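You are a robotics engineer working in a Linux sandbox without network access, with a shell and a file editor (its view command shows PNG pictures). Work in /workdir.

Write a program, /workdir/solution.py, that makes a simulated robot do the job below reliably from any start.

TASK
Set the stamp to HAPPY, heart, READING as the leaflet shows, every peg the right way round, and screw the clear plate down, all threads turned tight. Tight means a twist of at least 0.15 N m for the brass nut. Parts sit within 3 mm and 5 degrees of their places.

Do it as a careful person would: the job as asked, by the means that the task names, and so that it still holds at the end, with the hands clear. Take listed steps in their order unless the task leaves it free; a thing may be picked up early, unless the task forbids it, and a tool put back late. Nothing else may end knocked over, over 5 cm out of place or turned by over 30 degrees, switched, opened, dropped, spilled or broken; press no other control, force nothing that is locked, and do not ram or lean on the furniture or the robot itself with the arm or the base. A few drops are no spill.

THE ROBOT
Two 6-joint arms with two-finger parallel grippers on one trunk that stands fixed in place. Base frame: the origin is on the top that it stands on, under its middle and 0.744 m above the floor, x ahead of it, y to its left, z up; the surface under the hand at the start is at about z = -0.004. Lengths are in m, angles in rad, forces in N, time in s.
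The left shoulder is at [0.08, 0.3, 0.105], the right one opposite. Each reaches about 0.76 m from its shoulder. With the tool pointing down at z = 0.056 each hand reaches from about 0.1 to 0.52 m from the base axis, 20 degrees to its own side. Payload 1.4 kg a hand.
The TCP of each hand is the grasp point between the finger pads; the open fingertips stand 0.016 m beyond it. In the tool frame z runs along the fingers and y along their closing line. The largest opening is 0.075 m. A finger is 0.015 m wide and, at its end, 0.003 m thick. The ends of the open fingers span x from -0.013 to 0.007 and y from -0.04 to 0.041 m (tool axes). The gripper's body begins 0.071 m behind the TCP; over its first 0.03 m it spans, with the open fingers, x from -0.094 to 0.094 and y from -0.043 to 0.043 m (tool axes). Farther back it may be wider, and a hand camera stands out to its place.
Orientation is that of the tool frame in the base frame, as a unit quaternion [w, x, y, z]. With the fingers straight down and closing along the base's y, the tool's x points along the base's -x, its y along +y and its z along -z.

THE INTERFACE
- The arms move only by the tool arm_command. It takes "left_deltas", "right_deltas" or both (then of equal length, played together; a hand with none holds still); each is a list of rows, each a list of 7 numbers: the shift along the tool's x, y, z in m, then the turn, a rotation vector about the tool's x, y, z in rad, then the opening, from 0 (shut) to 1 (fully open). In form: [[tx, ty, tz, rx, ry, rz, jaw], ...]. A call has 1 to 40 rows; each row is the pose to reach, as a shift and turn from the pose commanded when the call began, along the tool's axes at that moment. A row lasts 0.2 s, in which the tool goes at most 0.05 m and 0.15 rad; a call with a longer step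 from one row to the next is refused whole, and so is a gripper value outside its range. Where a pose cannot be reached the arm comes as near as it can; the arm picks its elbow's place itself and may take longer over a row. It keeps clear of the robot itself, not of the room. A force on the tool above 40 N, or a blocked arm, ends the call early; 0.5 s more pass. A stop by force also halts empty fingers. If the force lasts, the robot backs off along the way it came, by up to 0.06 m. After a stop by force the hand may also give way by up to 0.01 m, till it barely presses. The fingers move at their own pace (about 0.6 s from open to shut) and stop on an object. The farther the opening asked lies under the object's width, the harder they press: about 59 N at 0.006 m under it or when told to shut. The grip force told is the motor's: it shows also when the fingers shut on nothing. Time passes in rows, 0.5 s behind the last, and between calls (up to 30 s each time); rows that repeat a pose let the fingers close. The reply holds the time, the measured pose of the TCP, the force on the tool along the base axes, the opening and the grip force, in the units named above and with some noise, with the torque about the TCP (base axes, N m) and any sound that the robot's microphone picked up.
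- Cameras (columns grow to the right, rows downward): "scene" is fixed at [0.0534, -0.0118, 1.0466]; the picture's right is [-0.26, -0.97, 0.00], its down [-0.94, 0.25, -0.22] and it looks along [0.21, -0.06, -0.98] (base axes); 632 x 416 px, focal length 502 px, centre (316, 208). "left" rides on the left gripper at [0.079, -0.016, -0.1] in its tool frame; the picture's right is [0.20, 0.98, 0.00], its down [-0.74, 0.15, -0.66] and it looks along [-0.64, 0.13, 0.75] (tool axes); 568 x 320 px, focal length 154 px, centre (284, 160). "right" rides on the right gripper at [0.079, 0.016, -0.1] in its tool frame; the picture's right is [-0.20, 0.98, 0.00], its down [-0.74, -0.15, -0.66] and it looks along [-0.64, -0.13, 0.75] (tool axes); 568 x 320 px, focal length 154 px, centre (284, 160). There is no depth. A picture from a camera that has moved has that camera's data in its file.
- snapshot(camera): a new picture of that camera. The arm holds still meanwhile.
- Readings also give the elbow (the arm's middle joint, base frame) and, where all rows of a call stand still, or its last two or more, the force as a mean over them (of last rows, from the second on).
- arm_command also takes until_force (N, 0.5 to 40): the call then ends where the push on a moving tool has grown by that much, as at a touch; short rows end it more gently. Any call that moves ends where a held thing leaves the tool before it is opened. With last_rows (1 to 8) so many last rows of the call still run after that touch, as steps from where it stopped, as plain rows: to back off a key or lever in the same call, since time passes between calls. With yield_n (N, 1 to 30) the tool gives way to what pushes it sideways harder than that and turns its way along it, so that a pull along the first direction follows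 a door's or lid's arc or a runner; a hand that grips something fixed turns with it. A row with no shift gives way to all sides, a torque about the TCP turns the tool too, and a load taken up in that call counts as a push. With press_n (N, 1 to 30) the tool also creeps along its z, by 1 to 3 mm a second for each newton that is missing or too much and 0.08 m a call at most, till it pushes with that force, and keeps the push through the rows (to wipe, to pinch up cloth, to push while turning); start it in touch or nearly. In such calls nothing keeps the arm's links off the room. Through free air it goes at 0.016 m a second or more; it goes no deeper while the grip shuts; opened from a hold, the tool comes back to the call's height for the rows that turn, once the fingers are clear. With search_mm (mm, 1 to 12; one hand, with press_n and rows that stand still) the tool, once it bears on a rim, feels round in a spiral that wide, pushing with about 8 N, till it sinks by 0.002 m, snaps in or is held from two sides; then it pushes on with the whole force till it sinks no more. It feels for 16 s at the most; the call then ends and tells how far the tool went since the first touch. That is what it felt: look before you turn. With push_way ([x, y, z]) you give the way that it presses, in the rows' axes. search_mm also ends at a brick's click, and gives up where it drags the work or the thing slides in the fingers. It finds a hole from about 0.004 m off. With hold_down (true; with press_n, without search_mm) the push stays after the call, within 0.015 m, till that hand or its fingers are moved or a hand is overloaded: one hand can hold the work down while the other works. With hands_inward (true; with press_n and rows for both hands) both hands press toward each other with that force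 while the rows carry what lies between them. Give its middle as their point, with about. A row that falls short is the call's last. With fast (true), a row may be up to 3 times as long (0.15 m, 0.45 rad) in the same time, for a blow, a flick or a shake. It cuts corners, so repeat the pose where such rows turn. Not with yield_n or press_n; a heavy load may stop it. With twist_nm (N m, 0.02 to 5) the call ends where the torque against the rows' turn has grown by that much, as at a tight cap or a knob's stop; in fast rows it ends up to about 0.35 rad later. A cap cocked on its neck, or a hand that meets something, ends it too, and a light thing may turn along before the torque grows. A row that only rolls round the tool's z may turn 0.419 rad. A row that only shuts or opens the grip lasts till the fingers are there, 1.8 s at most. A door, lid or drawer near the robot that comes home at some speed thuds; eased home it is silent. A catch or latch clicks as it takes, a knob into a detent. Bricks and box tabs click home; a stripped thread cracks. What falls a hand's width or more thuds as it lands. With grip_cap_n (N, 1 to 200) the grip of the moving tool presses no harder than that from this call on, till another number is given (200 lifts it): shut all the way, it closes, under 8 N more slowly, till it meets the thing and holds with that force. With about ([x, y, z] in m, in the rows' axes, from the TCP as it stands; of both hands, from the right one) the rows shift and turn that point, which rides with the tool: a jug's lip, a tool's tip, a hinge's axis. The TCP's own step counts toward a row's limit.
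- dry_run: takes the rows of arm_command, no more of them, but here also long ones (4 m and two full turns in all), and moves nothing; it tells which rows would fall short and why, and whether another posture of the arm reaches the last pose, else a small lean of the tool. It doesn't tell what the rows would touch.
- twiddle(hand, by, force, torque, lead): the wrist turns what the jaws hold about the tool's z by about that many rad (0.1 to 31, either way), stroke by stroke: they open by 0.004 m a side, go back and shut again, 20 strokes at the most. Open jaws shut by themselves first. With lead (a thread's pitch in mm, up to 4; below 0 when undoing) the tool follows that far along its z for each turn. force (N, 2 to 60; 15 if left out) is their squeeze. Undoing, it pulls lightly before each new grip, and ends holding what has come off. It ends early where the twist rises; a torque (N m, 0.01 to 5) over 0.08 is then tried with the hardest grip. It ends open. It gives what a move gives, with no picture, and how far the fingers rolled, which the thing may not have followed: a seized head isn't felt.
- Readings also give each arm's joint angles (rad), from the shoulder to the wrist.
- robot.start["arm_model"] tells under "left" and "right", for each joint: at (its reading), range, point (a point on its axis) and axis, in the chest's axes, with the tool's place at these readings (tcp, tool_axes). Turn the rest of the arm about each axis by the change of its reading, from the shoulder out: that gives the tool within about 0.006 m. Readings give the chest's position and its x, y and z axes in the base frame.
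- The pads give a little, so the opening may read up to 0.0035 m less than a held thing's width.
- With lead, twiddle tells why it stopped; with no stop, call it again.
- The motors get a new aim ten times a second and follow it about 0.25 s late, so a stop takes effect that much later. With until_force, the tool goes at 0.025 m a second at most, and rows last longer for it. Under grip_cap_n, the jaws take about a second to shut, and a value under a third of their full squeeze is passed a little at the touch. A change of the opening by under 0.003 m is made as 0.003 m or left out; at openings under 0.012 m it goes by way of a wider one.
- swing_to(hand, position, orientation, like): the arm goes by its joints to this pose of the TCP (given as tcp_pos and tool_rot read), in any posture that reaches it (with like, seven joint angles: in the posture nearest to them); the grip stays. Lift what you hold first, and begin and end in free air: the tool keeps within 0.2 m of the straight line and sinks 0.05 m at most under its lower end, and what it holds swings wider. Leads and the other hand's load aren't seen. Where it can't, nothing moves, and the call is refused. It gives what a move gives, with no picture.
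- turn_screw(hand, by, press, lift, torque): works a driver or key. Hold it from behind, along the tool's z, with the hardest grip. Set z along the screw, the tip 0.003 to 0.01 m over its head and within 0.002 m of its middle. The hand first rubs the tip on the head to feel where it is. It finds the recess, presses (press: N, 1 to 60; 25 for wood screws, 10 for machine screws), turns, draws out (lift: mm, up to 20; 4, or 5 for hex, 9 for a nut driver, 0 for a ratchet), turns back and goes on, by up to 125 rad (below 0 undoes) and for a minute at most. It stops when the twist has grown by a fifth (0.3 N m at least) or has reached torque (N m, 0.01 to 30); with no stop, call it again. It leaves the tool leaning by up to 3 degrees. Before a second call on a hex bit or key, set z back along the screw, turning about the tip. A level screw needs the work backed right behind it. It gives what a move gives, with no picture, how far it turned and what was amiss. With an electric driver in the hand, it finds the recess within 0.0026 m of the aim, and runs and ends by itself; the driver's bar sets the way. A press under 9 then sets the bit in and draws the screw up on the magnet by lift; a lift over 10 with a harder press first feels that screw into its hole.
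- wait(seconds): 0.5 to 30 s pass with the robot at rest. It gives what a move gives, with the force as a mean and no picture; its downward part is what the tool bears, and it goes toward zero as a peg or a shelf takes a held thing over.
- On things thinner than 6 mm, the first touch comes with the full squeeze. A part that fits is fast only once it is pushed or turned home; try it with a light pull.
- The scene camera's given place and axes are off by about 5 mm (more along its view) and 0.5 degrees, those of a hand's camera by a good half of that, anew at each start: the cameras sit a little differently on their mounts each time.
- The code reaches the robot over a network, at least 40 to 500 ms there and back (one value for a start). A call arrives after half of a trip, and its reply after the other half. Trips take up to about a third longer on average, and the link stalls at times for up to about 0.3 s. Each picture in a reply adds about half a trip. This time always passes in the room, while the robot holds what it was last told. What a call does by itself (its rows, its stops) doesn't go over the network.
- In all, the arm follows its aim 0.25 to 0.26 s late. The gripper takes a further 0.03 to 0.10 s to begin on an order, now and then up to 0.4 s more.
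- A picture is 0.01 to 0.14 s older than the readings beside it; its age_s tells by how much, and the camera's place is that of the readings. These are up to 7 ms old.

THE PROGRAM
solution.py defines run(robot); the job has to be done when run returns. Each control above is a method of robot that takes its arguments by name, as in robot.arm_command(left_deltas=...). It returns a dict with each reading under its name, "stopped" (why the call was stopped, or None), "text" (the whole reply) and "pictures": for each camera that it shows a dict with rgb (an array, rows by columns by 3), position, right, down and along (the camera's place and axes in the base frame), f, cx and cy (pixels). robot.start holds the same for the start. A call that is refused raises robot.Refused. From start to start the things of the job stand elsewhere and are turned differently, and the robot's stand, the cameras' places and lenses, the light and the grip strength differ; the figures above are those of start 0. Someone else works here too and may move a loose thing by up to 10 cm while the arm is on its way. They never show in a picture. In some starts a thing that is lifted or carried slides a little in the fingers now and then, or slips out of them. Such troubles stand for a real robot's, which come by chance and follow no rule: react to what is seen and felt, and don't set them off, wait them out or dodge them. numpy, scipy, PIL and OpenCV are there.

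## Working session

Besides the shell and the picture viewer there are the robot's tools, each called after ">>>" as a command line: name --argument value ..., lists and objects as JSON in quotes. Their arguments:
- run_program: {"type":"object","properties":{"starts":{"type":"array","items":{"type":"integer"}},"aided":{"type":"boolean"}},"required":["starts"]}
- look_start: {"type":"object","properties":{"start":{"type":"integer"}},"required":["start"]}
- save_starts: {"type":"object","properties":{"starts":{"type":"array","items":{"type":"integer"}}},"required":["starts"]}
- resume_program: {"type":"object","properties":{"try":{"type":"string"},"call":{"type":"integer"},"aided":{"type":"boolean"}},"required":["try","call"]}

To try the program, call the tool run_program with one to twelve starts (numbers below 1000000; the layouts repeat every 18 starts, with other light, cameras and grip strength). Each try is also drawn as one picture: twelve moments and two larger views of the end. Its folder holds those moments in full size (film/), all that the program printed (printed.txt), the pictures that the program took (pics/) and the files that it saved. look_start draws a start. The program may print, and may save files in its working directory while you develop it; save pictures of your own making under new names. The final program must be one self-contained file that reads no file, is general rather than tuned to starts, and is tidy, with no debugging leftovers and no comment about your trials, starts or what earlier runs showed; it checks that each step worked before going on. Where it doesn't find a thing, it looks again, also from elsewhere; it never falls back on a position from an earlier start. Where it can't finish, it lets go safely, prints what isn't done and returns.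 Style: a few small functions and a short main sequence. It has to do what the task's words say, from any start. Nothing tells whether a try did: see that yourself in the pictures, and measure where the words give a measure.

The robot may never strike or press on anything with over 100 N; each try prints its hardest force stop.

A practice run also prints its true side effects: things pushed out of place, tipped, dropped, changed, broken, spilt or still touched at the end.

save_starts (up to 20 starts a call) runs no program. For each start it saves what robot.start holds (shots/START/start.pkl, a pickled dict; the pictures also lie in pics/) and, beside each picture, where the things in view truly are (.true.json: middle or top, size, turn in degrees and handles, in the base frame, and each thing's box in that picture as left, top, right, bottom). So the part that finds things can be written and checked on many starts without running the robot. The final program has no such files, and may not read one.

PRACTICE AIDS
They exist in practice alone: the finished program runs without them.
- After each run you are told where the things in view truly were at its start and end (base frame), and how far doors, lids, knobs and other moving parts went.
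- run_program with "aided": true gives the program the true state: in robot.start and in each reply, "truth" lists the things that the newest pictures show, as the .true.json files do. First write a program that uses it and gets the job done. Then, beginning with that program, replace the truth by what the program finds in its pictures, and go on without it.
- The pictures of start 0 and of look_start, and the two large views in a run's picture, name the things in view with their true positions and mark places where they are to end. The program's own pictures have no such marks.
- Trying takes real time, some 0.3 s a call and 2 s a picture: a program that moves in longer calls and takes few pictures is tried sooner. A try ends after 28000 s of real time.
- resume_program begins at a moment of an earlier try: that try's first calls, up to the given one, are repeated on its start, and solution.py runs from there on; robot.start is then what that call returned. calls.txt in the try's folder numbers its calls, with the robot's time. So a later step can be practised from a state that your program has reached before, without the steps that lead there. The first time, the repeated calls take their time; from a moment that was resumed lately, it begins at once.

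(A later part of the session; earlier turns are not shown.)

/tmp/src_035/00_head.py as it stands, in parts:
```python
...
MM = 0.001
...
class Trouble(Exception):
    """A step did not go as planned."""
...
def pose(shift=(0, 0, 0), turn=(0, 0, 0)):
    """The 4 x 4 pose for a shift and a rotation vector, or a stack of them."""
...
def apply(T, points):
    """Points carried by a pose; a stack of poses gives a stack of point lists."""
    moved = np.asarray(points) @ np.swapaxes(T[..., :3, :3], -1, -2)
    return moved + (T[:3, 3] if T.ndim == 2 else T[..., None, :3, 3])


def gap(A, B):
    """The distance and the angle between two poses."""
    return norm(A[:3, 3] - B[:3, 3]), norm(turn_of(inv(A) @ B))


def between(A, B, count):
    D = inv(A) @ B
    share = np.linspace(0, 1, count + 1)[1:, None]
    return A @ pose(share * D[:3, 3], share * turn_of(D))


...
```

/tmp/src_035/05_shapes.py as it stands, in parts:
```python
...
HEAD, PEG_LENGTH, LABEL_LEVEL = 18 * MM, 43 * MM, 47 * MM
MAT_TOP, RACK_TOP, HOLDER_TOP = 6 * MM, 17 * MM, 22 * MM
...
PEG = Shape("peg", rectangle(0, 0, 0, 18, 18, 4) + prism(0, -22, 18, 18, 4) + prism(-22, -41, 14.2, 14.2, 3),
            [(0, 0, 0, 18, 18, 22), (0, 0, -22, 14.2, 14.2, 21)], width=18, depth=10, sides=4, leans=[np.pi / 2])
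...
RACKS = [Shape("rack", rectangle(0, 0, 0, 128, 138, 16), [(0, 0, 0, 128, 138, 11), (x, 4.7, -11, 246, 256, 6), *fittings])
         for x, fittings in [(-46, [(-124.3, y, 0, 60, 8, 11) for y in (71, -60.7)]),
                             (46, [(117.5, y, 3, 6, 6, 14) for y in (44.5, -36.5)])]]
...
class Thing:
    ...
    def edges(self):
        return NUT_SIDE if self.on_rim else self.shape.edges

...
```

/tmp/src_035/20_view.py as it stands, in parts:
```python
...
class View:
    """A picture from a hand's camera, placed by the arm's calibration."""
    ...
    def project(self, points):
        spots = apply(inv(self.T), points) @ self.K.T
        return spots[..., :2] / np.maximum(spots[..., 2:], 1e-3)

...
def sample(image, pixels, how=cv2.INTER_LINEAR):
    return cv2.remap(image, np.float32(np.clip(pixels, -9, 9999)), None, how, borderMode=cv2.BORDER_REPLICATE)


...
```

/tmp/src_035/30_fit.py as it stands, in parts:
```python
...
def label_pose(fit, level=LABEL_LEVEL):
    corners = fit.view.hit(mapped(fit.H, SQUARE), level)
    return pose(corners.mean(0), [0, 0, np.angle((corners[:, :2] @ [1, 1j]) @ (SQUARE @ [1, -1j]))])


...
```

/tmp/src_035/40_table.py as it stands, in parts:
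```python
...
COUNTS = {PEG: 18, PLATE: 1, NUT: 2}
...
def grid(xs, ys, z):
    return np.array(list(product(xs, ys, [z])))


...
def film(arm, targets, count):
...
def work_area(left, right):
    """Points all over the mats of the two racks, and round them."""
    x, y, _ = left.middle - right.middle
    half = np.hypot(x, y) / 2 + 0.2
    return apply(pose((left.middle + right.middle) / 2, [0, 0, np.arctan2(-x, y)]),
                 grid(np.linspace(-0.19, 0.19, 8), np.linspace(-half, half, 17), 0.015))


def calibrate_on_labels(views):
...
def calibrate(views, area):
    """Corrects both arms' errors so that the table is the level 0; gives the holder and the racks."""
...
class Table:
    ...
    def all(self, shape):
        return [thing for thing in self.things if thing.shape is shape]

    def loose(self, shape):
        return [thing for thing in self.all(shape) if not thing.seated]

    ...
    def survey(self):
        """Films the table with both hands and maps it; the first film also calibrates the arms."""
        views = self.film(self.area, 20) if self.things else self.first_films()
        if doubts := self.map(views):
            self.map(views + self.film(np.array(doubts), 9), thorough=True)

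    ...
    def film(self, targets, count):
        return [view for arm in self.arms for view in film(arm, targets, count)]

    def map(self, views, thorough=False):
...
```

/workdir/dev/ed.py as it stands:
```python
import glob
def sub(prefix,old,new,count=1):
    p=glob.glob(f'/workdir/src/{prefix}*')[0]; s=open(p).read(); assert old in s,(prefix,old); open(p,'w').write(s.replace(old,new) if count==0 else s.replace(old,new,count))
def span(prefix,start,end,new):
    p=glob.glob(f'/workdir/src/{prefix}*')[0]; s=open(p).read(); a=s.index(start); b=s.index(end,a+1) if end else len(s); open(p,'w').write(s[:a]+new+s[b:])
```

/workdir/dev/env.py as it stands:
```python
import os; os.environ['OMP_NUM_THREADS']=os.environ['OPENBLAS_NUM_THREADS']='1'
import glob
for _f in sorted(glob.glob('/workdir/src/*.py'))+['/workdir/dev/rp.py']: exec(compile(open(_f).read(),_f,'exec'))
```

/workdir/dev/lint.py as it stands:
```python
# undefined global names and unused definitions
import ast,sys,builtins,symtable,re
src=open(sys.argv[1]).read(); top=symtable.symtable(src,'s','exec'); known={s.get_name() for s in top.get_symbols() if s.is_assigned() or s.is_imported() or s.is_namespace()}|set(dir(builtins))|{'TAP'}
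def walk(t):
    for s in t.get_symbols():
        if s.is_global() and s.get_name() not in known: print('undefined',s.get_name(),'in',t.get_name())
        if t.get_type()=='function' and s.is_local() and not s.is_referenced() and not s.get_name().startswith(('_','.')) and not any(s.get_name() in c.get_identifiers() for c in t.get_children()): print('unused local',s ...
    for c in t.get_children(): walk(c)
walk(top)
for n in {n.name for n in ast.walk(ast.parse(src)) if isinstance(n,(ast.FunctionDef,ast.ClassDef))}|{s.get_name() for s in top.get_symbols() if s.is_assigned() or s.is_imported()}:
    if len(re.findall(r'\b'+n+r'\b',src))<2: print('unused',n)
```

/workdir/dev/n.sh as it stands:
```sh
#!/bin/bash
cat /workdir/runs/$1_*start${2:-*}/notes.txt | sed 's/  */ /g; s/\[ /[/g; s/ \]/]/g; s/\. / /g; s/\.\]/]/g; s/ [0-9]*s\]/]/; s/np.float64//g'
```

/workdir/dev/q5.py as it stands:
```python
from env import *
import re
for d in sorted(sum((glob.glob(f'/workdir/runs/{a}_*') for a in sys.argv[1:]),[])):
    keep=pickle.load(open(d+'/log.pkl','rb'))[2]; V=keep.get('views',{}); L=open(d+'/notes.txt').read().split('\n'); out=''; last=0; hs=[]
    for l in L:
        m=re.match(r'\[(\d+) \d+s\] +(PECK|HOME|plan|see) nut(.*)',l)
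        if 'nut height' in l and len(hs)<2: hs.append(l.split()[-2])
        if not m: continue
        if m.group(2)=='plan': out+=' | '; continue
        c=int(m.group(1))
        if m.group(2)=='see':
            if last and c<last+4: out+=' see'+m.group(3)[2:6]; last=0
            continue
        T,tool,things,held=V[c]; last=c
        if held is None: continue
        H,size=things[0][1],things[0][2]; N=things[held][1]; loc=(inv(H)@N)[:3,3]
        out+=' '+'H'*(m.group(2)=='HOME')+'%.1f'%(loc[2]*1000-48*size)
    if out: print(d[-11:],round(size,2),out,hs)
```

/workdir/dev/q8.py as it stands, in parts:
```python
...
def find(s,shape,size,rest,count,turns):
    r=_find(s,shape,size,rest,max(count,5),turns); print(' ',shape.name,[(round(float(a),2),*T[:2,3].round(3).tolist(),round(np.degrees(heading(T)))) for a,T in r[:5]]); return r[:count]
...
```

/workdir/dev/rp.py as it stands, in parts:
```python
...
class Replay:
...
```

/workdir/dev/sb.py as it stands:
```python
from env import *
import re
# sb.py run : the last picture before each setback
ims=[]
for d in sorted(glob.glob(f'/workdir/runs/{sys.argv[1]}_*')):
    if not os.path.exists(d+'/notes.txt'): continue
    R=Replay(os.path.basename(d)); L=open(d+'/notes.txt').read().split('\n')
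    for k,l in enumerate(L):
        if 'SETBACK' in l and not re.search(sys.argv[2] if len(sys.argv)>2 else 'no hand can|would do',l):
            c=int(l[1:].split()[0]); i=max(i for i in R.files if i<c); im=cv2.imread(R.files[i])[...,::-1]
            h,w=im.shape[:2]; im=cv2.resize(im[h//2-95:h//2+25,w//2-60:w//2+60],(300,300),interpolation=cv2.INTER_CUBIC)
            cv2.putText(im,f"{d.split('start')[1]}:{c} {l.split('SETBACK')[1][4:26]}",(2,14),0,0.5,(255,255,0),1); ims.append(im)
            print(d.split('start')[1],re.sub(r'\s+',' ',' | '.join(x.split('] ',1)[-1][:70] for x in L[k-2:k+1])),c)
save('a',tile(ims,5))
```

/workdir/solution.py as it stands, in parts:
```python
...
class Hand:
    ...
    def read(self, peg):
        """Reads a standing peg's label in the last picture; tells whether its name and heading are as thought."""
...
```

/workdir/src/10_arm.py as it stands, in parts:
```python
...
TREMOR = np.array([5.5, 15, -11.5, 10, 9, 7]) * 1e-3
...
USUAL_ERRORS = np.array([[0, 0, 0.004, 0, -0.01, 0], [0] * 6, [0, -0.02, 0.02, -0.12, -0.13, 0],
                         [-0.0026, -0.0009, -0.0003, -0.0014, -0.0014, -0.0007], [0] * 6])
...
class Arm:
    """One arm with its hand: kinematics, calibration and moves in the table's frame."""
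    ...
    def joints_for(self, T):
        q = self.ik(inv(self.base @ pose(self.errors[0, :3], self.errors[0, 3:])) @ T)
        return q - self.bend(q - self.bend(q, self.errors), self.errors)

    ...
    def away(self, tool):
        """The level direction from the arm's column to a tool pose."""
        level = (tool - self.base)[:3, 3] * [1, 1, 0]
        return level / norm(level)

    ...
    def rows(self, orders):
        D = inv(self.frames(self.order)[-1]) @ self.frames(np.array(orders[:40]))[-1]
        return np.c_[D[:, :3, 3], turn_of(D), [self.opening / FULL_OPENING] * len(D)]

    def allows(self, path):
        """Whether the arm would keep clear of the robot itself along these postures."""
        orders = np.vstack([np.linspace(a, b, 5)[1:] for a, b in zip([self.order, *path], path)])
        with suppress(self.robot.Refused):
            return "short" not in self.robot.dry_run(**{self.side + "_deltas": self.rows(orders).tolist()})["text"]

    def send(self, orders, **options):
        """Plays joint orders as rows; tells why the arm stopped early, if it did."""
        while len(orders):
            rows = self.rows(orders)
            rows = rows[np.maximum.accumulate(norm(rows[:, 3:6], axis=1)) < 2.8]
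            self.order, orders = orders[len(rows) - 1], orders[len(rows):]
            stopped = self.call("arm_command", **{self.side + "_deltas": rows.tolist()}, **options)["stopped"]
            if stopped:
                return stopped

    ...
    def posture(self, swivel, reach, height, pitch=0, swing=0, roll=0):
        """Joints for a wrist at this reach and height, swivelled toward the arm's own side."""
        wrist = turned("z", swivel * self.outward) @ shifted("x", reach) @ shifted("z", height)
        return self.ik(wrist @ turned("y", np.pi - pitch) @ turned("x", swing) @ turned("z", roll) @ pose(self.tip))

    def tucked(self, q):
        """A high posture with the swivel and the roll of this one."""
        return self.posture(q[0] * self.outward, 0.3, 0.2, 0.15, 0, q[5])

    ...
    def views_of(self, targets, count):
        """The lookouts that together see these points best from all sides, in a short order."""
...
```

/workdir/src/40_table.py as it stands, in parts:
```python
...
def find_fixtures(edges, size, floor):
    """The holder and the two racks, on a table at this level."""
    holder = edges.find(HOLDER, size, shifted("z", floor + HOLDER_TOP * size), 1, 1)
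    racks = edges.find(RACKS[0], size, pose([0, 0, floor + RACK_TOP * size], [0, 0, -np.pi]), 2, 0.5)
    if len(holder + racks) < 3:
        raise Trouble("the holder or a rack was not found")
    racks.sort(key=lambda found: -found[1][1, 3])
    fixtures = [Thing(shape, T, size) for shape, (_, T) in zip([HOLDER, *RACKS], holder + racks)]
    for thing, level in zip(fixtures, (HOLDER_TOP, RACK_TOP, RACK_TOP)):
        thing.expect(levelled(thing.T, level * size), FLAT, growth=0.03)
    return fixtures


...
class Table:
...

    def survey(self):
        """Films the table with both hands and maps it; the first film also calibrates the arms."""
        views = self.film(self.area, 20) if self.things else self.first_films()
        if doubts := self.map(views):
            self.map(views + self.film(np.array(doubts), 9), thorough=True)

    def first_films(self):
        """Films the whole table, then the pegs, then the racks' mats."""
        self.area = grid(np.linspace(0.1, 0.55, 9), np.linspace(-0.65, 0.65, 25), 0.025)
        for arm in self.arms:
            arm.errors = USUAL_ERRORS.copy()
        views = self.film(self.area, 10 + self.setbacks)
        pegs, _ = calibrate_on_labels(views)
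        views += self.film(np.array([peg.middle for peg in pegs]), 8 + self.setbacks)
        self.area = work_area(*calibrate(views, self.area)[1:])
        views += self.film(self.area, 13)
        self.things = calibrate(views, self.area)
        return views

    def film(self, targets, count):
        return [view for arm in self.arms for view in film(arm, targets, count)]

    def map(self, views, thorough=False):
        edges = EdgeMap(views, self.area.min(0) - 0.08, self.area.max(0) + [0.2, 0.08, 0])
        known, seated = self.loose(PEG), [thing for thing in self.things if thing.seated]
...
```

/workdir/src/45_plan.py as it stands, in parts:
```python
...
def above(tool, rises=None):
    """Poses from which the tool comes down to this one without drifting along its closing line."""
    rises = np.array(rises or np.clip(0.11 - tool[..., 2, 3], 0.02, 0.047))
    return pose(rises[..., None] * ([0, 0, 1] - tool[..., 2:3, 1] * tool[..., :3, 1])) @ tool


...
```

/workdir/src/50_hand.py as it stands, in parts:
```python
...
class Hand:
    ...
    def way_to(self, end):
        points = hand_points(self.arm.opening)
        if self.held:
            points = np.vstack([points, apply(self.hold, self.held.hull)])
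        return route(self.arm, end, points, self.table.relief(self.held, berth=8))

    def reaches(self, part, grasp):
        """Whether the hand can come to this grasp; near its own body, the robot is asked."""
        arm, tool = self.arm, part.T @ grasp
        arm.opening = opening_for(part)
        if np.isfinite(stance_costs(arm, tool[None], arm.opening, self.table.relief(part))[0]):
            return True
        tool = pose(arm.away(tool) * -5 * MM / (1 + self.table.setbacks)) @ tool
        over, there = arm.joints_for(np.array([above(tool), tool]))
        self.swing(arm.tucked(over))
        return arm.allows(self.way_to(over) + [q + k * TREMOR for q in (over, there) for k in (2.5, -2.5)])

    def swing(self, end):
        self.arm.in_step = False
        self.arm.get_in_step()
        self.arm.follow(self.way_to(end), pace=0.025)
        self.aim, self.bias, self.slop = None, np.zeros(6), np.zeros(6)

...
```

View /workdir/v/a.png

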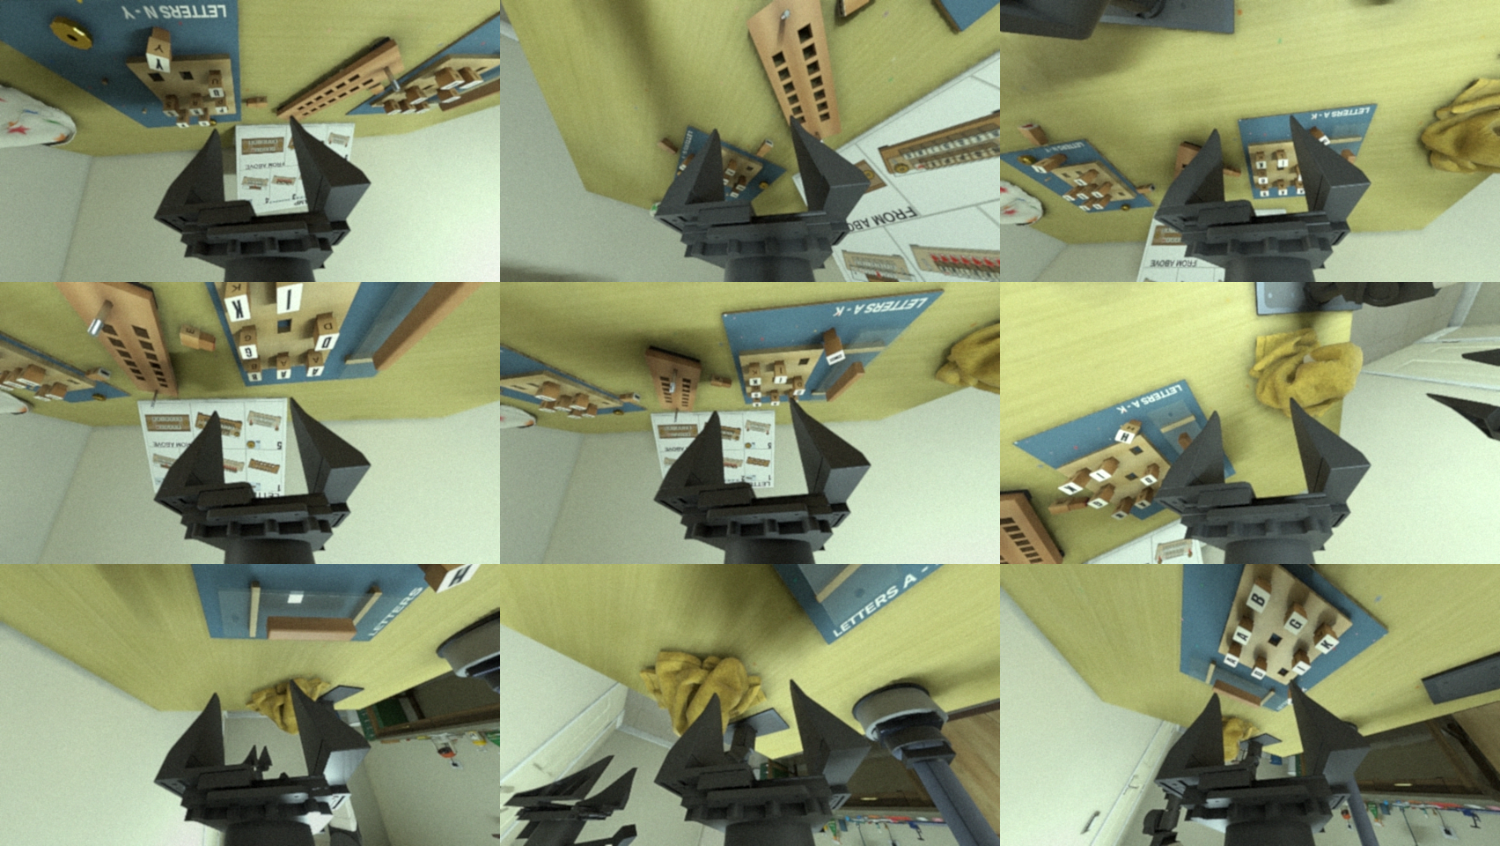

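```bash
cd /workdir/dev && python3 - <<'E'
from ed import *
sub('40','''    racks = edges.find(RACKS[0], size, pose([0, 0, floor + RACK_TOP * size], [0, 0, -np.pi]), 2, 0.5)
''','''    racks = edges.find(RACKS[0], size, pose([0, 0, floor + RACK_TOP * size], [0, 0, -np.pi]), 30, 0.5)
    racks = racks[:1] + [found for found in racks if gap(found[1], racks[0][1])[0] > 0.25][:1]
''')
span('40','    def survey(self','    def film(self','''    def survey(self):
        """Films the table with both hands and maps it; the first film also calibrates the arms."""
        views = self.film(self.area, 20) if self.things else self.first_films()
        if doubts := self.map(views):
            self.map(views + self.film(np.array(doubts), 9), thorough=True)
        if len(self.loose(PEG)) == len(self.all(PEG)) < COUNTS[PEG] - 3:
            self.things = []
            raise Trouble("too few pegs were found")

    def first_films(self):
        """Films the whole table, then the labels, then the racks' mats."""
        self.area, views = grid(np.linspace(0.1, 0.6, 10), np.linspace(-0.75, 0.75, 29), 0.025), []
        for arm in self.arms:
            arm.errors = USUAL_ERRORS.copy()
            views += film(arm, self.area[self.area[:, 1] * arm.outward > 0], 11 + self.setbacks)
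        calibrate_on_labels(views)
        spots = np.array([label_pose(fit)[:3, 3] for view in views for fit in view.labels])
        views += self.film(np.unique(np.round(spots / 0.05), axis=0) * 0.05, 9 + self.setbacks)
        self.area = work_area(*calibrate(views, self.area)[1:])
        views += self.film(self.area, 13)
        self.things = calibrate(views, self.area)
        return views

''')
E
cat > q10.py <<'E'
from env import *
R=Replay('038_start114'); arms=[Arm(R,s) for s in('left','right')]
area=grid(np.linspace(0.1,0.6,10),np.linspace(-0.75,0.75,29),0.025); old=grid(np.linspace(0.1,0.55,9),np.linspace(-0.65,0.65,25),0.025)
P=grid(np.arange(0.15,0.56,0.1),np.arange(-0.7,0.71,0.1),0.047)
for name,f in (('old',lambda a:a.views_of(old,10)),('new',lambda a:a.views_of(area[area[:,1]*a.outward>0],11))):
    N=[]
    for k in range(6):
        n=0
        for a in arms:
            vars(a).pop('lookouts',None)
            for q in f(a):
                a.motors=q; v=View(a,dict(R.start['pictures'][a.side],rgb=np.zeros((320,568,3),np.uint8)))
                ray=v.T[:3,3]-P; px=154**2*0.017**2*ray[:,2]/apply(inv(v.T),P)[:,2]**3
                n=n+((sample(np.uint8(v.clear),v.project(P)[None])[0]>0)&(px>80)&(ray[:,2]/norm(ray,axis=1)>0.55))
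        N.append(n)
    print(name); print(np.min(N,0).reshape(5,-1)); 
E
python3 q10.py
```

```text
old
[[0 0 0 1 2 2 2 3 3 2 2 0 0 0 0]
 [0 1 1 0 2 3 4 2 2 2 1 0 0 0 0]
 [0 0 0 1 0 1 3 2 2 1 1 1 0 0 0]
 [0 0 0 0 0 0 0 1 2 0 0 0 0 0 0]
 [0 0 0 0 0 0 0 0 0 0 0 0 0 0 0]]
new
[[0 1 2 1 1 1 1 0 0 1 1 0 1 0 0]
 [0 1 2 2 2 2 1 0 1 2 3 2 2 1 1]
 [1 1 2 1 2 2 2 0 1 1 2 2 2 1 0]
 [0 0 1 1 1 2 0 0 0 1 1 1 1 1 0]
 [0 0 0 0 0 0 0 0 0 0 0 0 0 0 0]]
```

```bash
cd /workdir/dev && python3 - <<'E'
from ed import *
sub('40','arm.outward > 0], 11 + self.setbacks)','arm.outward > -0.08], 14 + self.setbacks)')
E
python3 sb.py 038 'no peg'; for s in 108 109 111 113 116 117 121 122 124; do echo "== $s $(./n.sh 038 $s | grep -c PECK) pecks; $(./n.sh 038 $s | tail -1)"; ./n.sh 038 $s | grep -E 'STROKE|nut height' | tail -6 | cut -d' ' -f2- | cut -c1-70 | paste - - ;  ./n.sh 038 $s | grep TEXT | grep -vE 'in reach|torque grew' | cut -c1-120; done; python3 q5.py 038
```

```text
117 chest axes: [[1.0, 0.0, 0.0], [0.0, 1.0, 0.0], [0.0, 0.0, 1.0]] | see heart [0.08, 0.0] [0. 0.] 0.0 | SETBACK the heart is no longer where it was 390
== 108 19 pecks; [1228] cpu 163 rss 357
nut height 0.61 0.3 -88.5	STROKE 7.24 0.05 : -2 3 1 3 H 14.7
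nut height 0.65 -0.4 -88.5	STROKE 7.43 0.05 : 6 20 15 24 28 H 13.7
nut height 0.65 0.9 88.5	STROKE 7.36 0.06 : 19 18 17 28 23 H 13.9
== 109 20 pecks; [961] cpu 149 rss 334
nut height 0.6 -0.1 -88.5	STROKE 5.44 0.05 : -5 3 2 17 H -178.4
nut height 0.61 -0.1 -88.5	STROKE 5.51 0.05 : -14 STOP H -178.4
nut height 0.59 -0.9 88.5	STROKE 5.38 0.05 : 7 12 22 21 H -178.2
== 111 27 pecks; [1081] cpu 158 rss 330
nut height 0.51 -0.5 88.5	STROKE 5.96 0.05 : 3 0 2 -1 H -47.1
nut height 0.49 -0.2 88.5	STROKE 6.18 0.05 : 8 9 22 31 H -47.2
nut height 0.62 0.3 -88.5	STROKE 5.74 0.05 : -5 STOP H -47.1
== 113 18 pecks; [1193] cpu 145 rss 339
nut height 0.53 0.0 -88.5	STROKE 7.16 0.06 : -2 2 0 2 H -169.0
nut height 0.5 -1.3 -88.5	STROKE 7.33 0.06 : 15 12 30 30 H -170.7
nut height 0.54 -0.6 88.5	STROKE 7.21 0.06 : -11 STOP H -170.5
== 116 17 pecks; [1045] cpu 164 rss 377
nut height 0.54 -0.5 -88.5	STROKE 4.81 0.06 : 2 2 -2 3 H -178.3
nut height 0.55 -0.9 -88.5	STROKE 5.07 0.06 : 0 6 20 20 26 32 H -178.0
nut height 0.61 -2.3 88.5	STROKE 5.13 0.05 : -14 STOP H -178.1
== 117 25 pecks; [1431] cpu 209 rss 347
nut height 0.58 1.3 -88.5	STROKE 7.24 0.06 : -1 -1 0 -2 H 16.9
nut height 0.6 0.0 -88.5	STROKE 7.46 0.06 : 3 9 22 29 H 16.9
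nut height 0.57 0.5 88.5	STROKE 7.32 0.06 : 18 21 29 H 15.6
== 121 18 pecks; [1195] cpu 154 rss 342
nut height 0.62 0.0 -88.5	STROKE 6.13 0.05 : 1 0 0 2 H -63.4
nut height 0.63 -0.2 -88.5	STROKE 6.35 0.05 : -3 8 22 26 H -63.8
nut height 0.56 -0.6 88.5	STROKE 6.18 0.05 : -13 STOP H -64.0
== 122 23 pecks; [900] cpu 143 rss 346
nut height 0.6 -2.5 -88.5	STROKE 3.88 0.05 : 3 2 1 16 H 108.4
nut height 0.6 -1.0 -88.5	STROKE 3.94 0.05 : -14 STOP H 108.3
nut height 0.58 -1.6 88.5	STROKE 4.19 0.04 : -7 STOP H 108.4
== 124 19 pecks; [1145] cpu 163 rss 375
nut height 0.62 -0.7 88.5	STROKE 6.19 0.04 : 1 6 5 6 H 133.3
nut height 0.6 0.7 -88.5	STROKE 5.89 0.05 : 7 9 23 28 H 133.2
nut height 0.62 -1.1 88.5	STROKE 6.25 0.04 : -6 STOP H 133.1
38_start108 1.01  |  0.2 H-0.3 see0.75 |  10.3 10.2 10.2 2.9 H2.8 see0.7, ['2.6', '0.6']
38_start109 0.95  |  0.1 H0.0 see0.76 |  7.6 7.5 2.2 H-1.1 see0.71 ['0.4', '1.9']
38_start111 0.92  |  -0.3 H-0.2 see0.73 |  2.2 H-0.5 see0.73 ['1.1', '-0.7']
38_start113 0.92  |  2.7 H2.4 see0.63 |  6.4 6.3 1.7 H-0.4 see0.59 ['1.3', '1.3']
38_start116 0.98  |  |  0.0 H-0.1 see0.63 |  2.1 H-0.5 see0.71 ['0.0', '0.0']
38_start117 0.9  |  8.7 2.0 H2.0 see0.72 |  1.2 H1.0 see0.77 ['1.2', '1.4']
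38_start121 0.95  |  2.1 H2.0 see0.72 |  0.5 H0.7 see0.76 ['1.0', '0.1']
38_start122 1.05  |  1.5 H-1.5 see0.63 |  3.3 H-3.0 see0.81 ['-0.6', '-0.1']
38_start124 0.91  |  0.2 H0.3 see0.67 |  |  |  |  |  |  |  |  |  |  |  |  |  |  |  |  |  |  |  |  |  |  |  |  1.0 H-0.8 see0.71 ['1.1', '1.1']
```

```bash
cd /workdir/dev && ./n.sh 038 117 | awk '/plan heart/{f=1} f' | grep -vE '^(left_|chest|right joints)' | head -75 | cut -c1-200 | grep -v rejected | awk '!/plan heart/ || 1' | sed 's/slop.*//' | tail -52
```

```text
[377] SHORT clock: 866.4
[378] plan heart right cost 3.21 5.12 tilt 0.0 False
[381] plan heart right cost 2.89 5.13 tilt 38.0 False
[383] SHORT clock: 874.1
[384] TEXT every row is in reach
[386] SHORT clock: 876.5
[388] SHORT clock: 878.5
[390] see heart [0.08, 0.0] [0 0] 0.0
[390] SETBACK the heart is no longer where it was
[476] MARK survey1
[476] plan heart right cost 2.17 3.99 tilt 15.0 False
[480] plan heart right cost 2.06 4.25 tilt 38.0 False
[483] TEXT every row is in reach
[487] see heart [0.56, 0.37] [-0.1 -0] 0.2
[487] miss [0.6 0.3 1.6 -3.4 4.3 -2.5] 
[489] see heart [0.6, 0.52] [0 -0.1] 0.3
[489] miss [-0.6 0.2 -0.2 1.4 -3.6 0.7] 
[490] grip 0.0154 0.016250393285253666 58.7
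[495] miss [-2 0.7 -2.5 -3.8 2.2 2.7] 
[495] held 0.99 [-0.1 -0.5 -0] [0 0 -1] 0.0154
[497] miss [1.3 -0.5 1.7 1.6 -2.7 -2.8] 
[497] held 0.99 [-0.1 -0.5 0] [0 0 -0] 0.0154
[499] miss [2.9 -0.2 2.4 1.8 -6 -5.8] 
[499] held 0.99 [-0.1 -0.5 -0] [1 -0 -1] 0.0154
[501] miss [1.3 0.2 1 4.2 -6.5 -0.9] 
[501] held 0.99 [-0.1 -0.5 -0] [1 1 -1] 0.0154
[504] see heart [0.61, 0.54] [0.2 -0] 0.3
[504] miss [1.2 -0.2 -1.5 1.9 5.4 -4.4] 
[504] plan heart left cost 0.33 0.83 tilt -15.0 True
[510] see heart [0.79, 0.71] [0.3 0.3] 0.2
[510] miss [0.1 0.7 -3.3 6.2 -0.7 -0.2] 
[512] see heart [0.7, 0.62] [-0.2 0.4] 0.2
[512] miss [-0.3 0.1 1 -1.7 -1.3 0.9] 
[513] grip 0.0154 0.016250393285253666 59.0
[518] see holder [0.81, 0.77] [-0 -0.1] 0.0
[518] miss [-1.8 1.3 -1 3.1 5.7 0.9] 
[518] held 0.93 [-0 -0.1 -0] [1 -0 -1] 0.0154
[520] see holder [0.81, 0.77] [-0 -0.1] 0.1
[520] miss [1.7 -0.5 0.4 -0.1 -5.7 2.1] 
[520] held 0.94 [0 -0.1 -0] [0 -0 -0] 0.0154
[522] see holder [0.82, 0.78] [-0 -0] 0.0
[522] miss [1.9 -2.5 6.2 -8.8 -15 -2.3] 
[522] held 0.93 [0 -0.1 -0] [-1 -0 0] 0.0154
[522] PECK heart [1.8 -3.2] 6.2 [-0.7 -0.7 -0.1] [1.5, -0.7, 2.8]
[524] see holder [0.82, 0.78] [0 -0.1] 0.0
[524] miss [1 -0.5 -1.1 1 1.2 3.7] 
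[524] held 0.93 [0 -0.1 -0] [0 2 -1] 0.0154
[526] see holder [0.81, 0.77] [0 -0.1] 0.0
[526] miss [1.4 -1.2 6.1 -6.8 -12 -6.8] 
[526] held 0.94 [-0 -0.2 -0] [-0 -0 0] 0.0154
[526] PECK heart [1.5 -1.8] 6.1 [-0.5 -0.7 -0.4] [1.4, -1.7, 0.9]
[528] see holder [0.81, 0.77] [0 -0] 0.0
```

View /workdir/v/a.png

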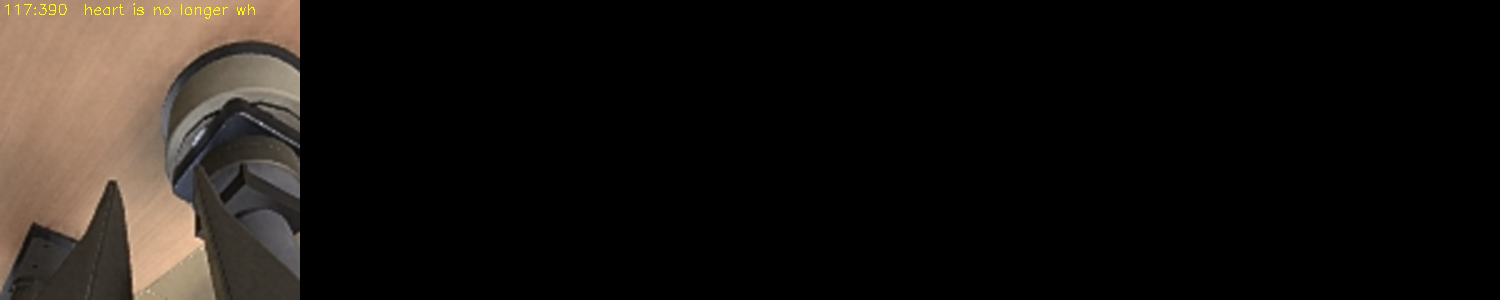

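```bash
cd /workdir/dev && ./n.sh 038 117 | grep -E 'plan heart' | head -32 | cut -c1-70 | paste - - ; python3 - <<'E'
from env import *
R=Replay('038_start117')
for i in range(290,392):
    n,kw,r=R.log[i-1]
    if n=='arm_command' and 'short' in r['text']: print(i,r['right_tcp_pos'],r['right_joint angles'],[l for l in r['text'].split('\n') if 'short' in l][0][-100:])
E
grep -c SHORT ../runs/03[58]_*/notes.txt | grep -v ':0'
```

```text
[296] plan heart right cost 2.15 4.0 tilt 15.0 False	[299] plan heart right cost 2.3 4.31 tilt 15.0 False
[302] plan heart right cost 2.06 4.33 tilt 38.0 False	[305] plan heart right cost 2.51 4.62 tilt 38.0 False
[308] plan heart left cost 2.45 4.64 tilt -45.0 False	[314] plan heart right cost 3.05 4.8 tilt 0.0 False
[320] plan heart right cost 3.05 4.8 tilt 0.0 False	[324] plan heart right cost 2.92 4.85 tilt 30.0 False
[328] plan heart left cost 2.53 4.86 tilt -45.0 False	[334] plan heart right cost 2.79 4.89 tilt 30.0 False
[340] plan heart left cost 2.61 4.89 tilt -45.0 False	[346] plan heart right cost 2.91 4.9 tilt 30.0 False
[353] plan heart right cost 2.77 4.91 tilt 30.0 False	[356] plan heart right cost 3.12 4.93 tilt -15.0 False
[359] plan heart right cost 2.97 4.99 tilt 30.0 False	[362] plan heart right cost 3.24 5.05 tilt -15.0 False
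[365] plan heart left cost 2.69 5.11 tilt -45.0 False	[371] plan heart right cost 3.02 5.11 tilt 38.0 False
[378] plan heart right cost 3.21 5.12 tilt 0.0 False	[381] plan heart right cost 2.89 5.13 tilt 38.0 False
[476] plan heart right cost 2.17 3.99 tilt 15.0 False	[480] plan heart right cost 2.06 4.25 tilt 38.0 False
[504] plan heart left cost 0.33 0.83 tilt -15.0 True	
352 [0.0509, -0.0174, 0.1653] [1.676, -0.054, 0.0, 1.71, 1.215, 1.567, -0.503] r as the arm can: row 3 (row 3: the arm would meet the robot's body; short by 0.003 m and 0.017 rad)
355 [0.0503, -0.0175, 0.1653] [1.677, -0.054, 0.0, 1.712, 1.215, 1.566, -0.504] r as the arm can: row 2 (row 2: the arm would meet the robot's body; short by 0.011 m and 0.052 rad)
377 [0.0463, -0.0202, 0.1655] [1.679, -0.058, 0.0, 1.71, 1.216, 1.564, -0.421] r as the arm can: row 3 (row 3: the arm would meet the robot's body; short by 0.014 m and 0.052 rad)
383 [0.0605, -0.0124, 0.1627] [1.66, -0.037, 0.0, 1.707, 1.218, 1.566, -0.651] r as the arm can: row 8 (row 8: the arm would meet the robot's body; short by 0.016 m and 0.017 rad)
386 [0.0603, -0.0127, 0.1625] [1.66, -0.037, 0.0, 1.707, 1.218, 1.566, -0.651] r as the arm can: row 2 (row 2: the arm would meet the robot's body; short by 0.022 m and 0.052 rad)
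388 [0.0607, -0.0147, 0.1617] [1.663, -0.033, 0.0, 1.707, 1.229, 1.573, -0.651] ar as the arm can: row 2 (row 2: the arm would meet the robot's body; short by 0.01 m and 0.017 rad)
../runs/035_start106/notes.txt:1
../runs/035_start97/notes.txt:1
../runs/038_start117/notes.txt:6
```

```bash
cd /workdir/dev && python3 - <<'E'
from ed import *
span('50','        tool = pose(arm.away','    def swing(self','''        tool = pose(arm.away(tool) * -3 * MM / (1 + self.table.setbacks)) @ tool
        over, *descent = arm.joints_for(np.array([above(tool), *between(above(tool), tool, 8)]))
        self.swing(arm.tucked(over))
        return arm.allows(self.way_to(over), [q + k * TREMOR for q in descent for k in (2, -2)])

''')
span('10','    def allows(self','    def send(self','''    def allows(self, path, steps):
        """Whether the arm would keep clear of the robot itself along a path and in some short steps after it."""
        orders = np.vstack([np.linspace(a, b, 5)[1:] for a, b in zip([self.order, *path], path)] + steps)
        with suppress(self.robot.Refused):
            return "short" not in self.robot.dry_run(**{self.side + "_deltas": self.rows(orders).tolist()})["text"]

''')
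sub('10','''        """A high posture with the swivel and the roll of this one."""
        return self.posture(q[0] * self.outward, 0.3''','''        """A high posture with the swivel and the roll of this one, as far as the camera's pole allows."""
        return self.posture(max(q[0] * self.outward, -1.25), 0.3''')
E
cat > /workdir/dev/final.sh <<'E'
#!/bin/bash
cd /workdir; cat src/*.py | grep -v '#DEV$' | sed -e '/^from scipy.spatial.distance import cdist$/d' -e 's/^HEAD, PEG_LENGTH, LABEL_LEVEL = 18 \* MM, 43 \* MM, /HEAD, LABEL_LEVEL = 18 * MM, /' -e 's/^MAT_TOP, RACK_TOP, HOLDER_TOP = 6 \* MM, /RACK_TOP, HOLDER_TOP = /' > ${1:-solution.py}
python3 -m py_compile ${1:-solution.py} && python3 dev/lint.py ${1:-solution.py} | grep -v 'unused local'
E
chmod +x final.sh; ./final.sh /tmp/final.py; wc /tmp/final.py; grep -nE 'note\(|KEEP|TAP|mark\(' /tmp/final.py; cat ../src/25_labels.py | cut -c1-150 | head -75
cd ../runs; for l in $(seq 0 17); do echo -n "L$l: "; for d in 03[0158]_*; do s=${d##*start}; [ $((s%18)) = $l ] && echo -n "$d$(grep -c 'is set' $d/printed.txt | sed 's/1/+/;s/0/-/') "; done; echo; done
```

```text
 1780 11447 88935 /tmp/final.py
351:    def note(self, told):
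362:        self.note(pose(self.reply[self.side + "_tcp_pos"], Rotation.from_quat([*xyz, w]).as_rotvec()))
442:        self.note(camera_pose(picture) @ inv(self.mount))
# ---------------------------------------------------------------- reading the pegs' labels

# The outlines of the letters, in hundredths of a label.
OUTLINES = {
    "A": "-20,-38 -13,30 -13,37 13,37 13,28 20,-38 6,-37 6,-26 -1,-23 -6,-27 -6,-37; 1,-15 5,-11 0,22 -5,-12",
    "B": "-18,-38 -18,36 13,36 18,28 18,11 12,5 18,-4 18,-29 8,-38; 0,-26 5,-22 5,-6 0,-1 -4,-3 -4,-26; -2,7 4,12 "
         "4,24 -1,27 -4,25 -4,11",
    "D": "-17,-38 -18,36 13,36 19,25 18,-27 10,-37; 1,-27 5,-22 5,18 4,25 -4,26 -4,-24",
    "E": "-15,-38 -15,36 -15,37 16,37 14,25 0,24 -1,17 0,8 14,8 14,-5 0,-5 -1,-12 0,-24 16,-23 16,-37",
    "G": "18,-39 14,-38 10,-33 2,-38 -10,-38 -16,-31 -18,-24 -18,23 -16,30 -11,36 9,37 17,29 19,12 5,13 4,24 -1,25 "
         "-5,22 -4,-24 1,-26 4,-24 6,-10 0,-3 0,4 4,5 18,6",
    "H": "-18,-38 -18,36 -4,36 -5,10 3,10 5,14 4,36 18,36 18,-39 4,-37 5,-4 -3,-3 -5,-6 -5,-38",
    "I": "-8,-37 -6,-32 -7,37 -6,37 8,38 6,38 7,-35 5,-38",
    "K": "-18,-38 -18,37 -4,38 -4,19 -2,10 4,37 18,38 18,34 10,4 20,-37 7,-38 -3,-4 -5,-37",
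    "N": "18,-38 3,-37 -1,-12 -5,-16 -5,-38 -19,-37 -17,39 -3,36 0,14 5,14 5,38 18,37",
    "O": "-5,-38 -12,-35 -18,-28 -18,28 -8,38 8,37 13,34 18,27 18,-28 10,-37; -1,-27 4,-23 4,23 0,26 -5,22 -4,-22",
    "P": "-2,-37 -16,-38 -17,-38 -17,38 12,37 18,29 20,13 16,-3 10,-6 -1,-6 -4,-11; -2,6 3,6 6,11 6,21 0,26 -3,23 -4,9",
    "R": "18,-38 4,-38 4,-6 -1,-1 -5,-7 -3,-38 -17,-38 -19,36 -16,37 11,37 18,30 18,9 13,1 17,-3; -3,10 4,10 5,23 "
         "0,25 -4,24 -4,11",
    "S": "-8,-37 -17,-28 -18,-15 -4,-16 -4,-22 -1,-24 3,-25 5,-20 4,-16 -18,6 -18,28 -10,39 8,38 16,33 19,14 17,10 "
         "4,12 4,24 -1,27 -4,23 -4,12 18,-9 18,-27 11,-36",
    "U": "-8,-38 -15,-32 -18,-24 -18,38 -4,37 -5,-21 -2,-26 5,-23 4,38 18,37 18,-24 14,-34 7,-38",
    "Y": "-1,-38 -7,-37 -6,-15 -19,37 -6,38 0,15 5,37 19,38 17,30 6,-15 7,-37",
}
NAMES = [*OUTLINES, "heart"]
SAME_UPSIDE_DOWN = ("H", "I", "N", "O", "S")
TEXEL = 0.025
TEXEL_AT = (np.arange(64) - 31.5) * TEXEL
TEXEL_TO_LABEL = np.array([[TEXEL, 0, TEXEL_AT[0]], [0, TEXEL, TEXEL_AT[0]], [0, 0, 1]])
QUARTER_TURN = np.array([[0, -1, 0], [1, 0, 0], [0, 0, 1]])


def glyph(name):
    """The ink of a label, on a sheet 1.6 labels wide."""
    if name == "heart":
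        t = np.linspace(0, 2 * np.pi, 60)
        loops = [0.0238 * np.c_[16 * np.sin(t) ** 3, np.cos(np.outer(t, range(5))) @ [2.25, 13, -5, -2, -1]]]
    else:
        loops = [0.01 * np.int32([point.split(",") for point in loop.split()]) for loop in OUTLINES[name].split(";")]
    sheet = cv2.fillPoly(np.zeros((512, 512), np.float32), [np.int32(511 + 16 * loop / TEXEL) for loop in loops], 1, shift=1)
    return cv2.resize(sheet, (64, 64), interpolation=cv2.INTER_AREA)


def label_surround():
    x, y = np.meshgrid(TEXEL_AT, TEXEL_AT)
    side = np.round(np.arctan2(y, x + 1e-6) / (np.pi / 2)) % 4
    return np.float32(np.dstack([(np.maximum(abs(x), abs(y)) > 0.5) & (side == k) for k in range(4)]))


GLYPHS = {name: glyph(name) for name in NAMES}
GLYPHS["any"] = np.mean([np.rot90(GLYPHS[name], k) for name in NAMES for k in (0, 2)], 0)
TURNED_GLYPHS = [np.dstack([np.rot90(GLYPHS[name], -k) for k in range(4)]) for name in NAMES]
SMALL_GLYPHS = np.hstack([cv2.resize(sheets, (32, 32), interpolation=cv2.INTER_AREA).reshape(-1, 4) for sheets in TURNED_GLYPHS])
SURROUND = label_surround()


def mapped(H, points):
    spots = np.asarray(points) @ H[:, :2].T + H[:, 2]
    return spots[..., :2] / np.maximum(spots[..., 2:], 1e-3)


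def drawn(sheet, H, box):
    """The pixels of a box of the picture, as they look when a sheet is mapped into it."""
    left, top, width, height = box
    M = np.array([[3, 0, 1 - 3 * left], [0, 3, 1 - 3 * top], [0, 0, 1]]) @ H @ TEXEL_TO_LABEL
    fine = cv2.warpPerspective(sheet, M, (3 * width, 3 * height), borderMode=cv2.BORDER_REPLICATE)
    return cv2.GaussianBlur(fine, (0, 0), 2)[1::3, 1::3].reshape(height * width, -1)


def ridge(A, b, weight, stiffness):
    return solve((A.T * weight) @ A + np.diag(stiffness), (A.T * weight) @ b)


def align_label(view, H, name, rounds=4):
    """Fits a label's map into the picture and tells how badly the glyph misses."""
L0: 030_start54+ 035_start90+ 038_start108+ 
L1: 031_start73+ 038_start109+ 
L2: 030_start56+ 035_start92+ 
L3: 030_start57+ 038_start111+ 
L4: 030_start58+ 035_start94+ 
L5: 031_start77- 038_start113+ 
L6: 031_start78+ 038_start114- 
L7: 030_start61+ 031_start79+ 035_start97+ 
L8: 031_start80+ 038_start116+ 
L9: 030_start63- 031_start81+ 035_start99+ 038_start117+ 
L10: 031_start82+ 
L11: 031_start83+ 035_start101+ 
L12: 035_start102+ 
L13: 030_start67+ 038_start121+ 
L14: 030_start68+ 031_start86+ 038_start122+ 
L15: 030_start69+ 035_start105+ 
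L16: 035_start106- 038_start124+ 
L17: 030_start71- 031_start89- 035_start107+ 
```

```bash
cd /workdir && cat dev/final.sh && dev/final.sh && wc -l solution.py && python3 -c "import ast;ast.parse(open('solution.py').read())" && grep -n -i -E "DEV|debug|open\(|trial|start [0-9]|hook|note\(" solution.py | head -20
```

```text
#!/bin/bash
cd /workdir; cat src/*.py | grep -v '#DEV$' | sed -e '/^from scipy.spatial.distance import cdist$/d' -e 's/^HEAD, PEG_LENGTH, LABEL_LEVEL = 18 \* MM, 43 \* MM, /HEAD, LABEL_LEVEL = 18 * MM, /' -e 's/^MAT_TOP, RACK_TOP, HOLDER_TOP = 6 \* MM, /RACK_TOP, HOLDER_TOP = /' > ${1:-solution.py}
python3 -m py_compile ${1:-solution.py} && python3 dev/lint.py ${1:-solution.py} | grep -v 'unused local'
```

```bash
cd /workdir && wc -l solution.py && python3 -c "import ast;ast.parse(open('solution.py').read())" ; grep -n -i -E "DEV|debug|open\(|trial|start [0-9]|hook|note\(" solution.py | head -20; cat dev/mk.sh; cat dev/x1.py
```

```text
1780 solution.py
351:    def note(self, told):
362:        self.note(pose(self.reply[self.side + "_tcp_pos"], Rotation.from_quat([*xyz, w]).as_rotvec()))
442:        self.note(camera_pose(picture) @ inv(self.mount))
1184:        trials = [Thing(thing.shape, T, thing.size) for T in poses]
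1185:        for trial in trials:
1186:            trial.expect(trial.T, FLAT)
1187:        self.move(thing, max(trials, key=lambda trial: refine(trial, best_views(trial, views), pegs)).T)
1465:            trial = Thing(thing.shape, thing.T, thing.size)
1466:            trial.expect(thing.T, [spread * MM, spread * MM, 0.1 * MM, 0.001, 0.001, spread * 0.015])
1468:                search(trial, partial(agreement, trial, [self.view], others), 10)
1469:            score = refine(trial, [self.view], others, (2, 1.5))
1470:            fits.append((lead + score - (thing.shape is PEG and trial.cuts(others)), trial.T))
#!/bin/bash
# mk.sh [extra files] : build solution.py with the dev hook
cd /workdir; cat src/*.py "$@" dev/hook.py > solution.py; python3 -m py_compile solution.py
SH=[HOLDER,*RACKS,LEAFLET,PEG,PLATE,NUT]
def shape_no(s): return SH.index(s) if s in SH else 0
def mark(table,name):
    KEEP.setdefault('marks',{})[name]=(len(TAP.log),_pickle.dumps(([{k:v for k,v in vars(a).items() if k not in('robot','reply','lookouts')} for a in table.arms],table.area,[dict(vars(t),shape=shape_no(t.shape)) for t in table.things]))); note('MARK',name)
def restore(robot,blob):
    KEEP['parent']=PARENT
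    A,area,T=_pickle.loads(blob); arms=[]
    for d in A: a=Arm.__new__(Arm); vars(a).update(d,robot=robot,reply=robot.start); arms.append(a); a.call('wait',seconds=0.5)
    table=Table(arms); table.area=area
    for d in T: t=Thing(SH[d.pop('shape')],d['T']); vars(t).update(d); table.things.append(t)
    table.size=table.holder.size; hands=[Hand(table,a) for a in arms]
    for h in hands: h.aim=None if norm(h.arm.order-h.arm.parked)<0.05 else h.arm.tool
    return table,hands
```

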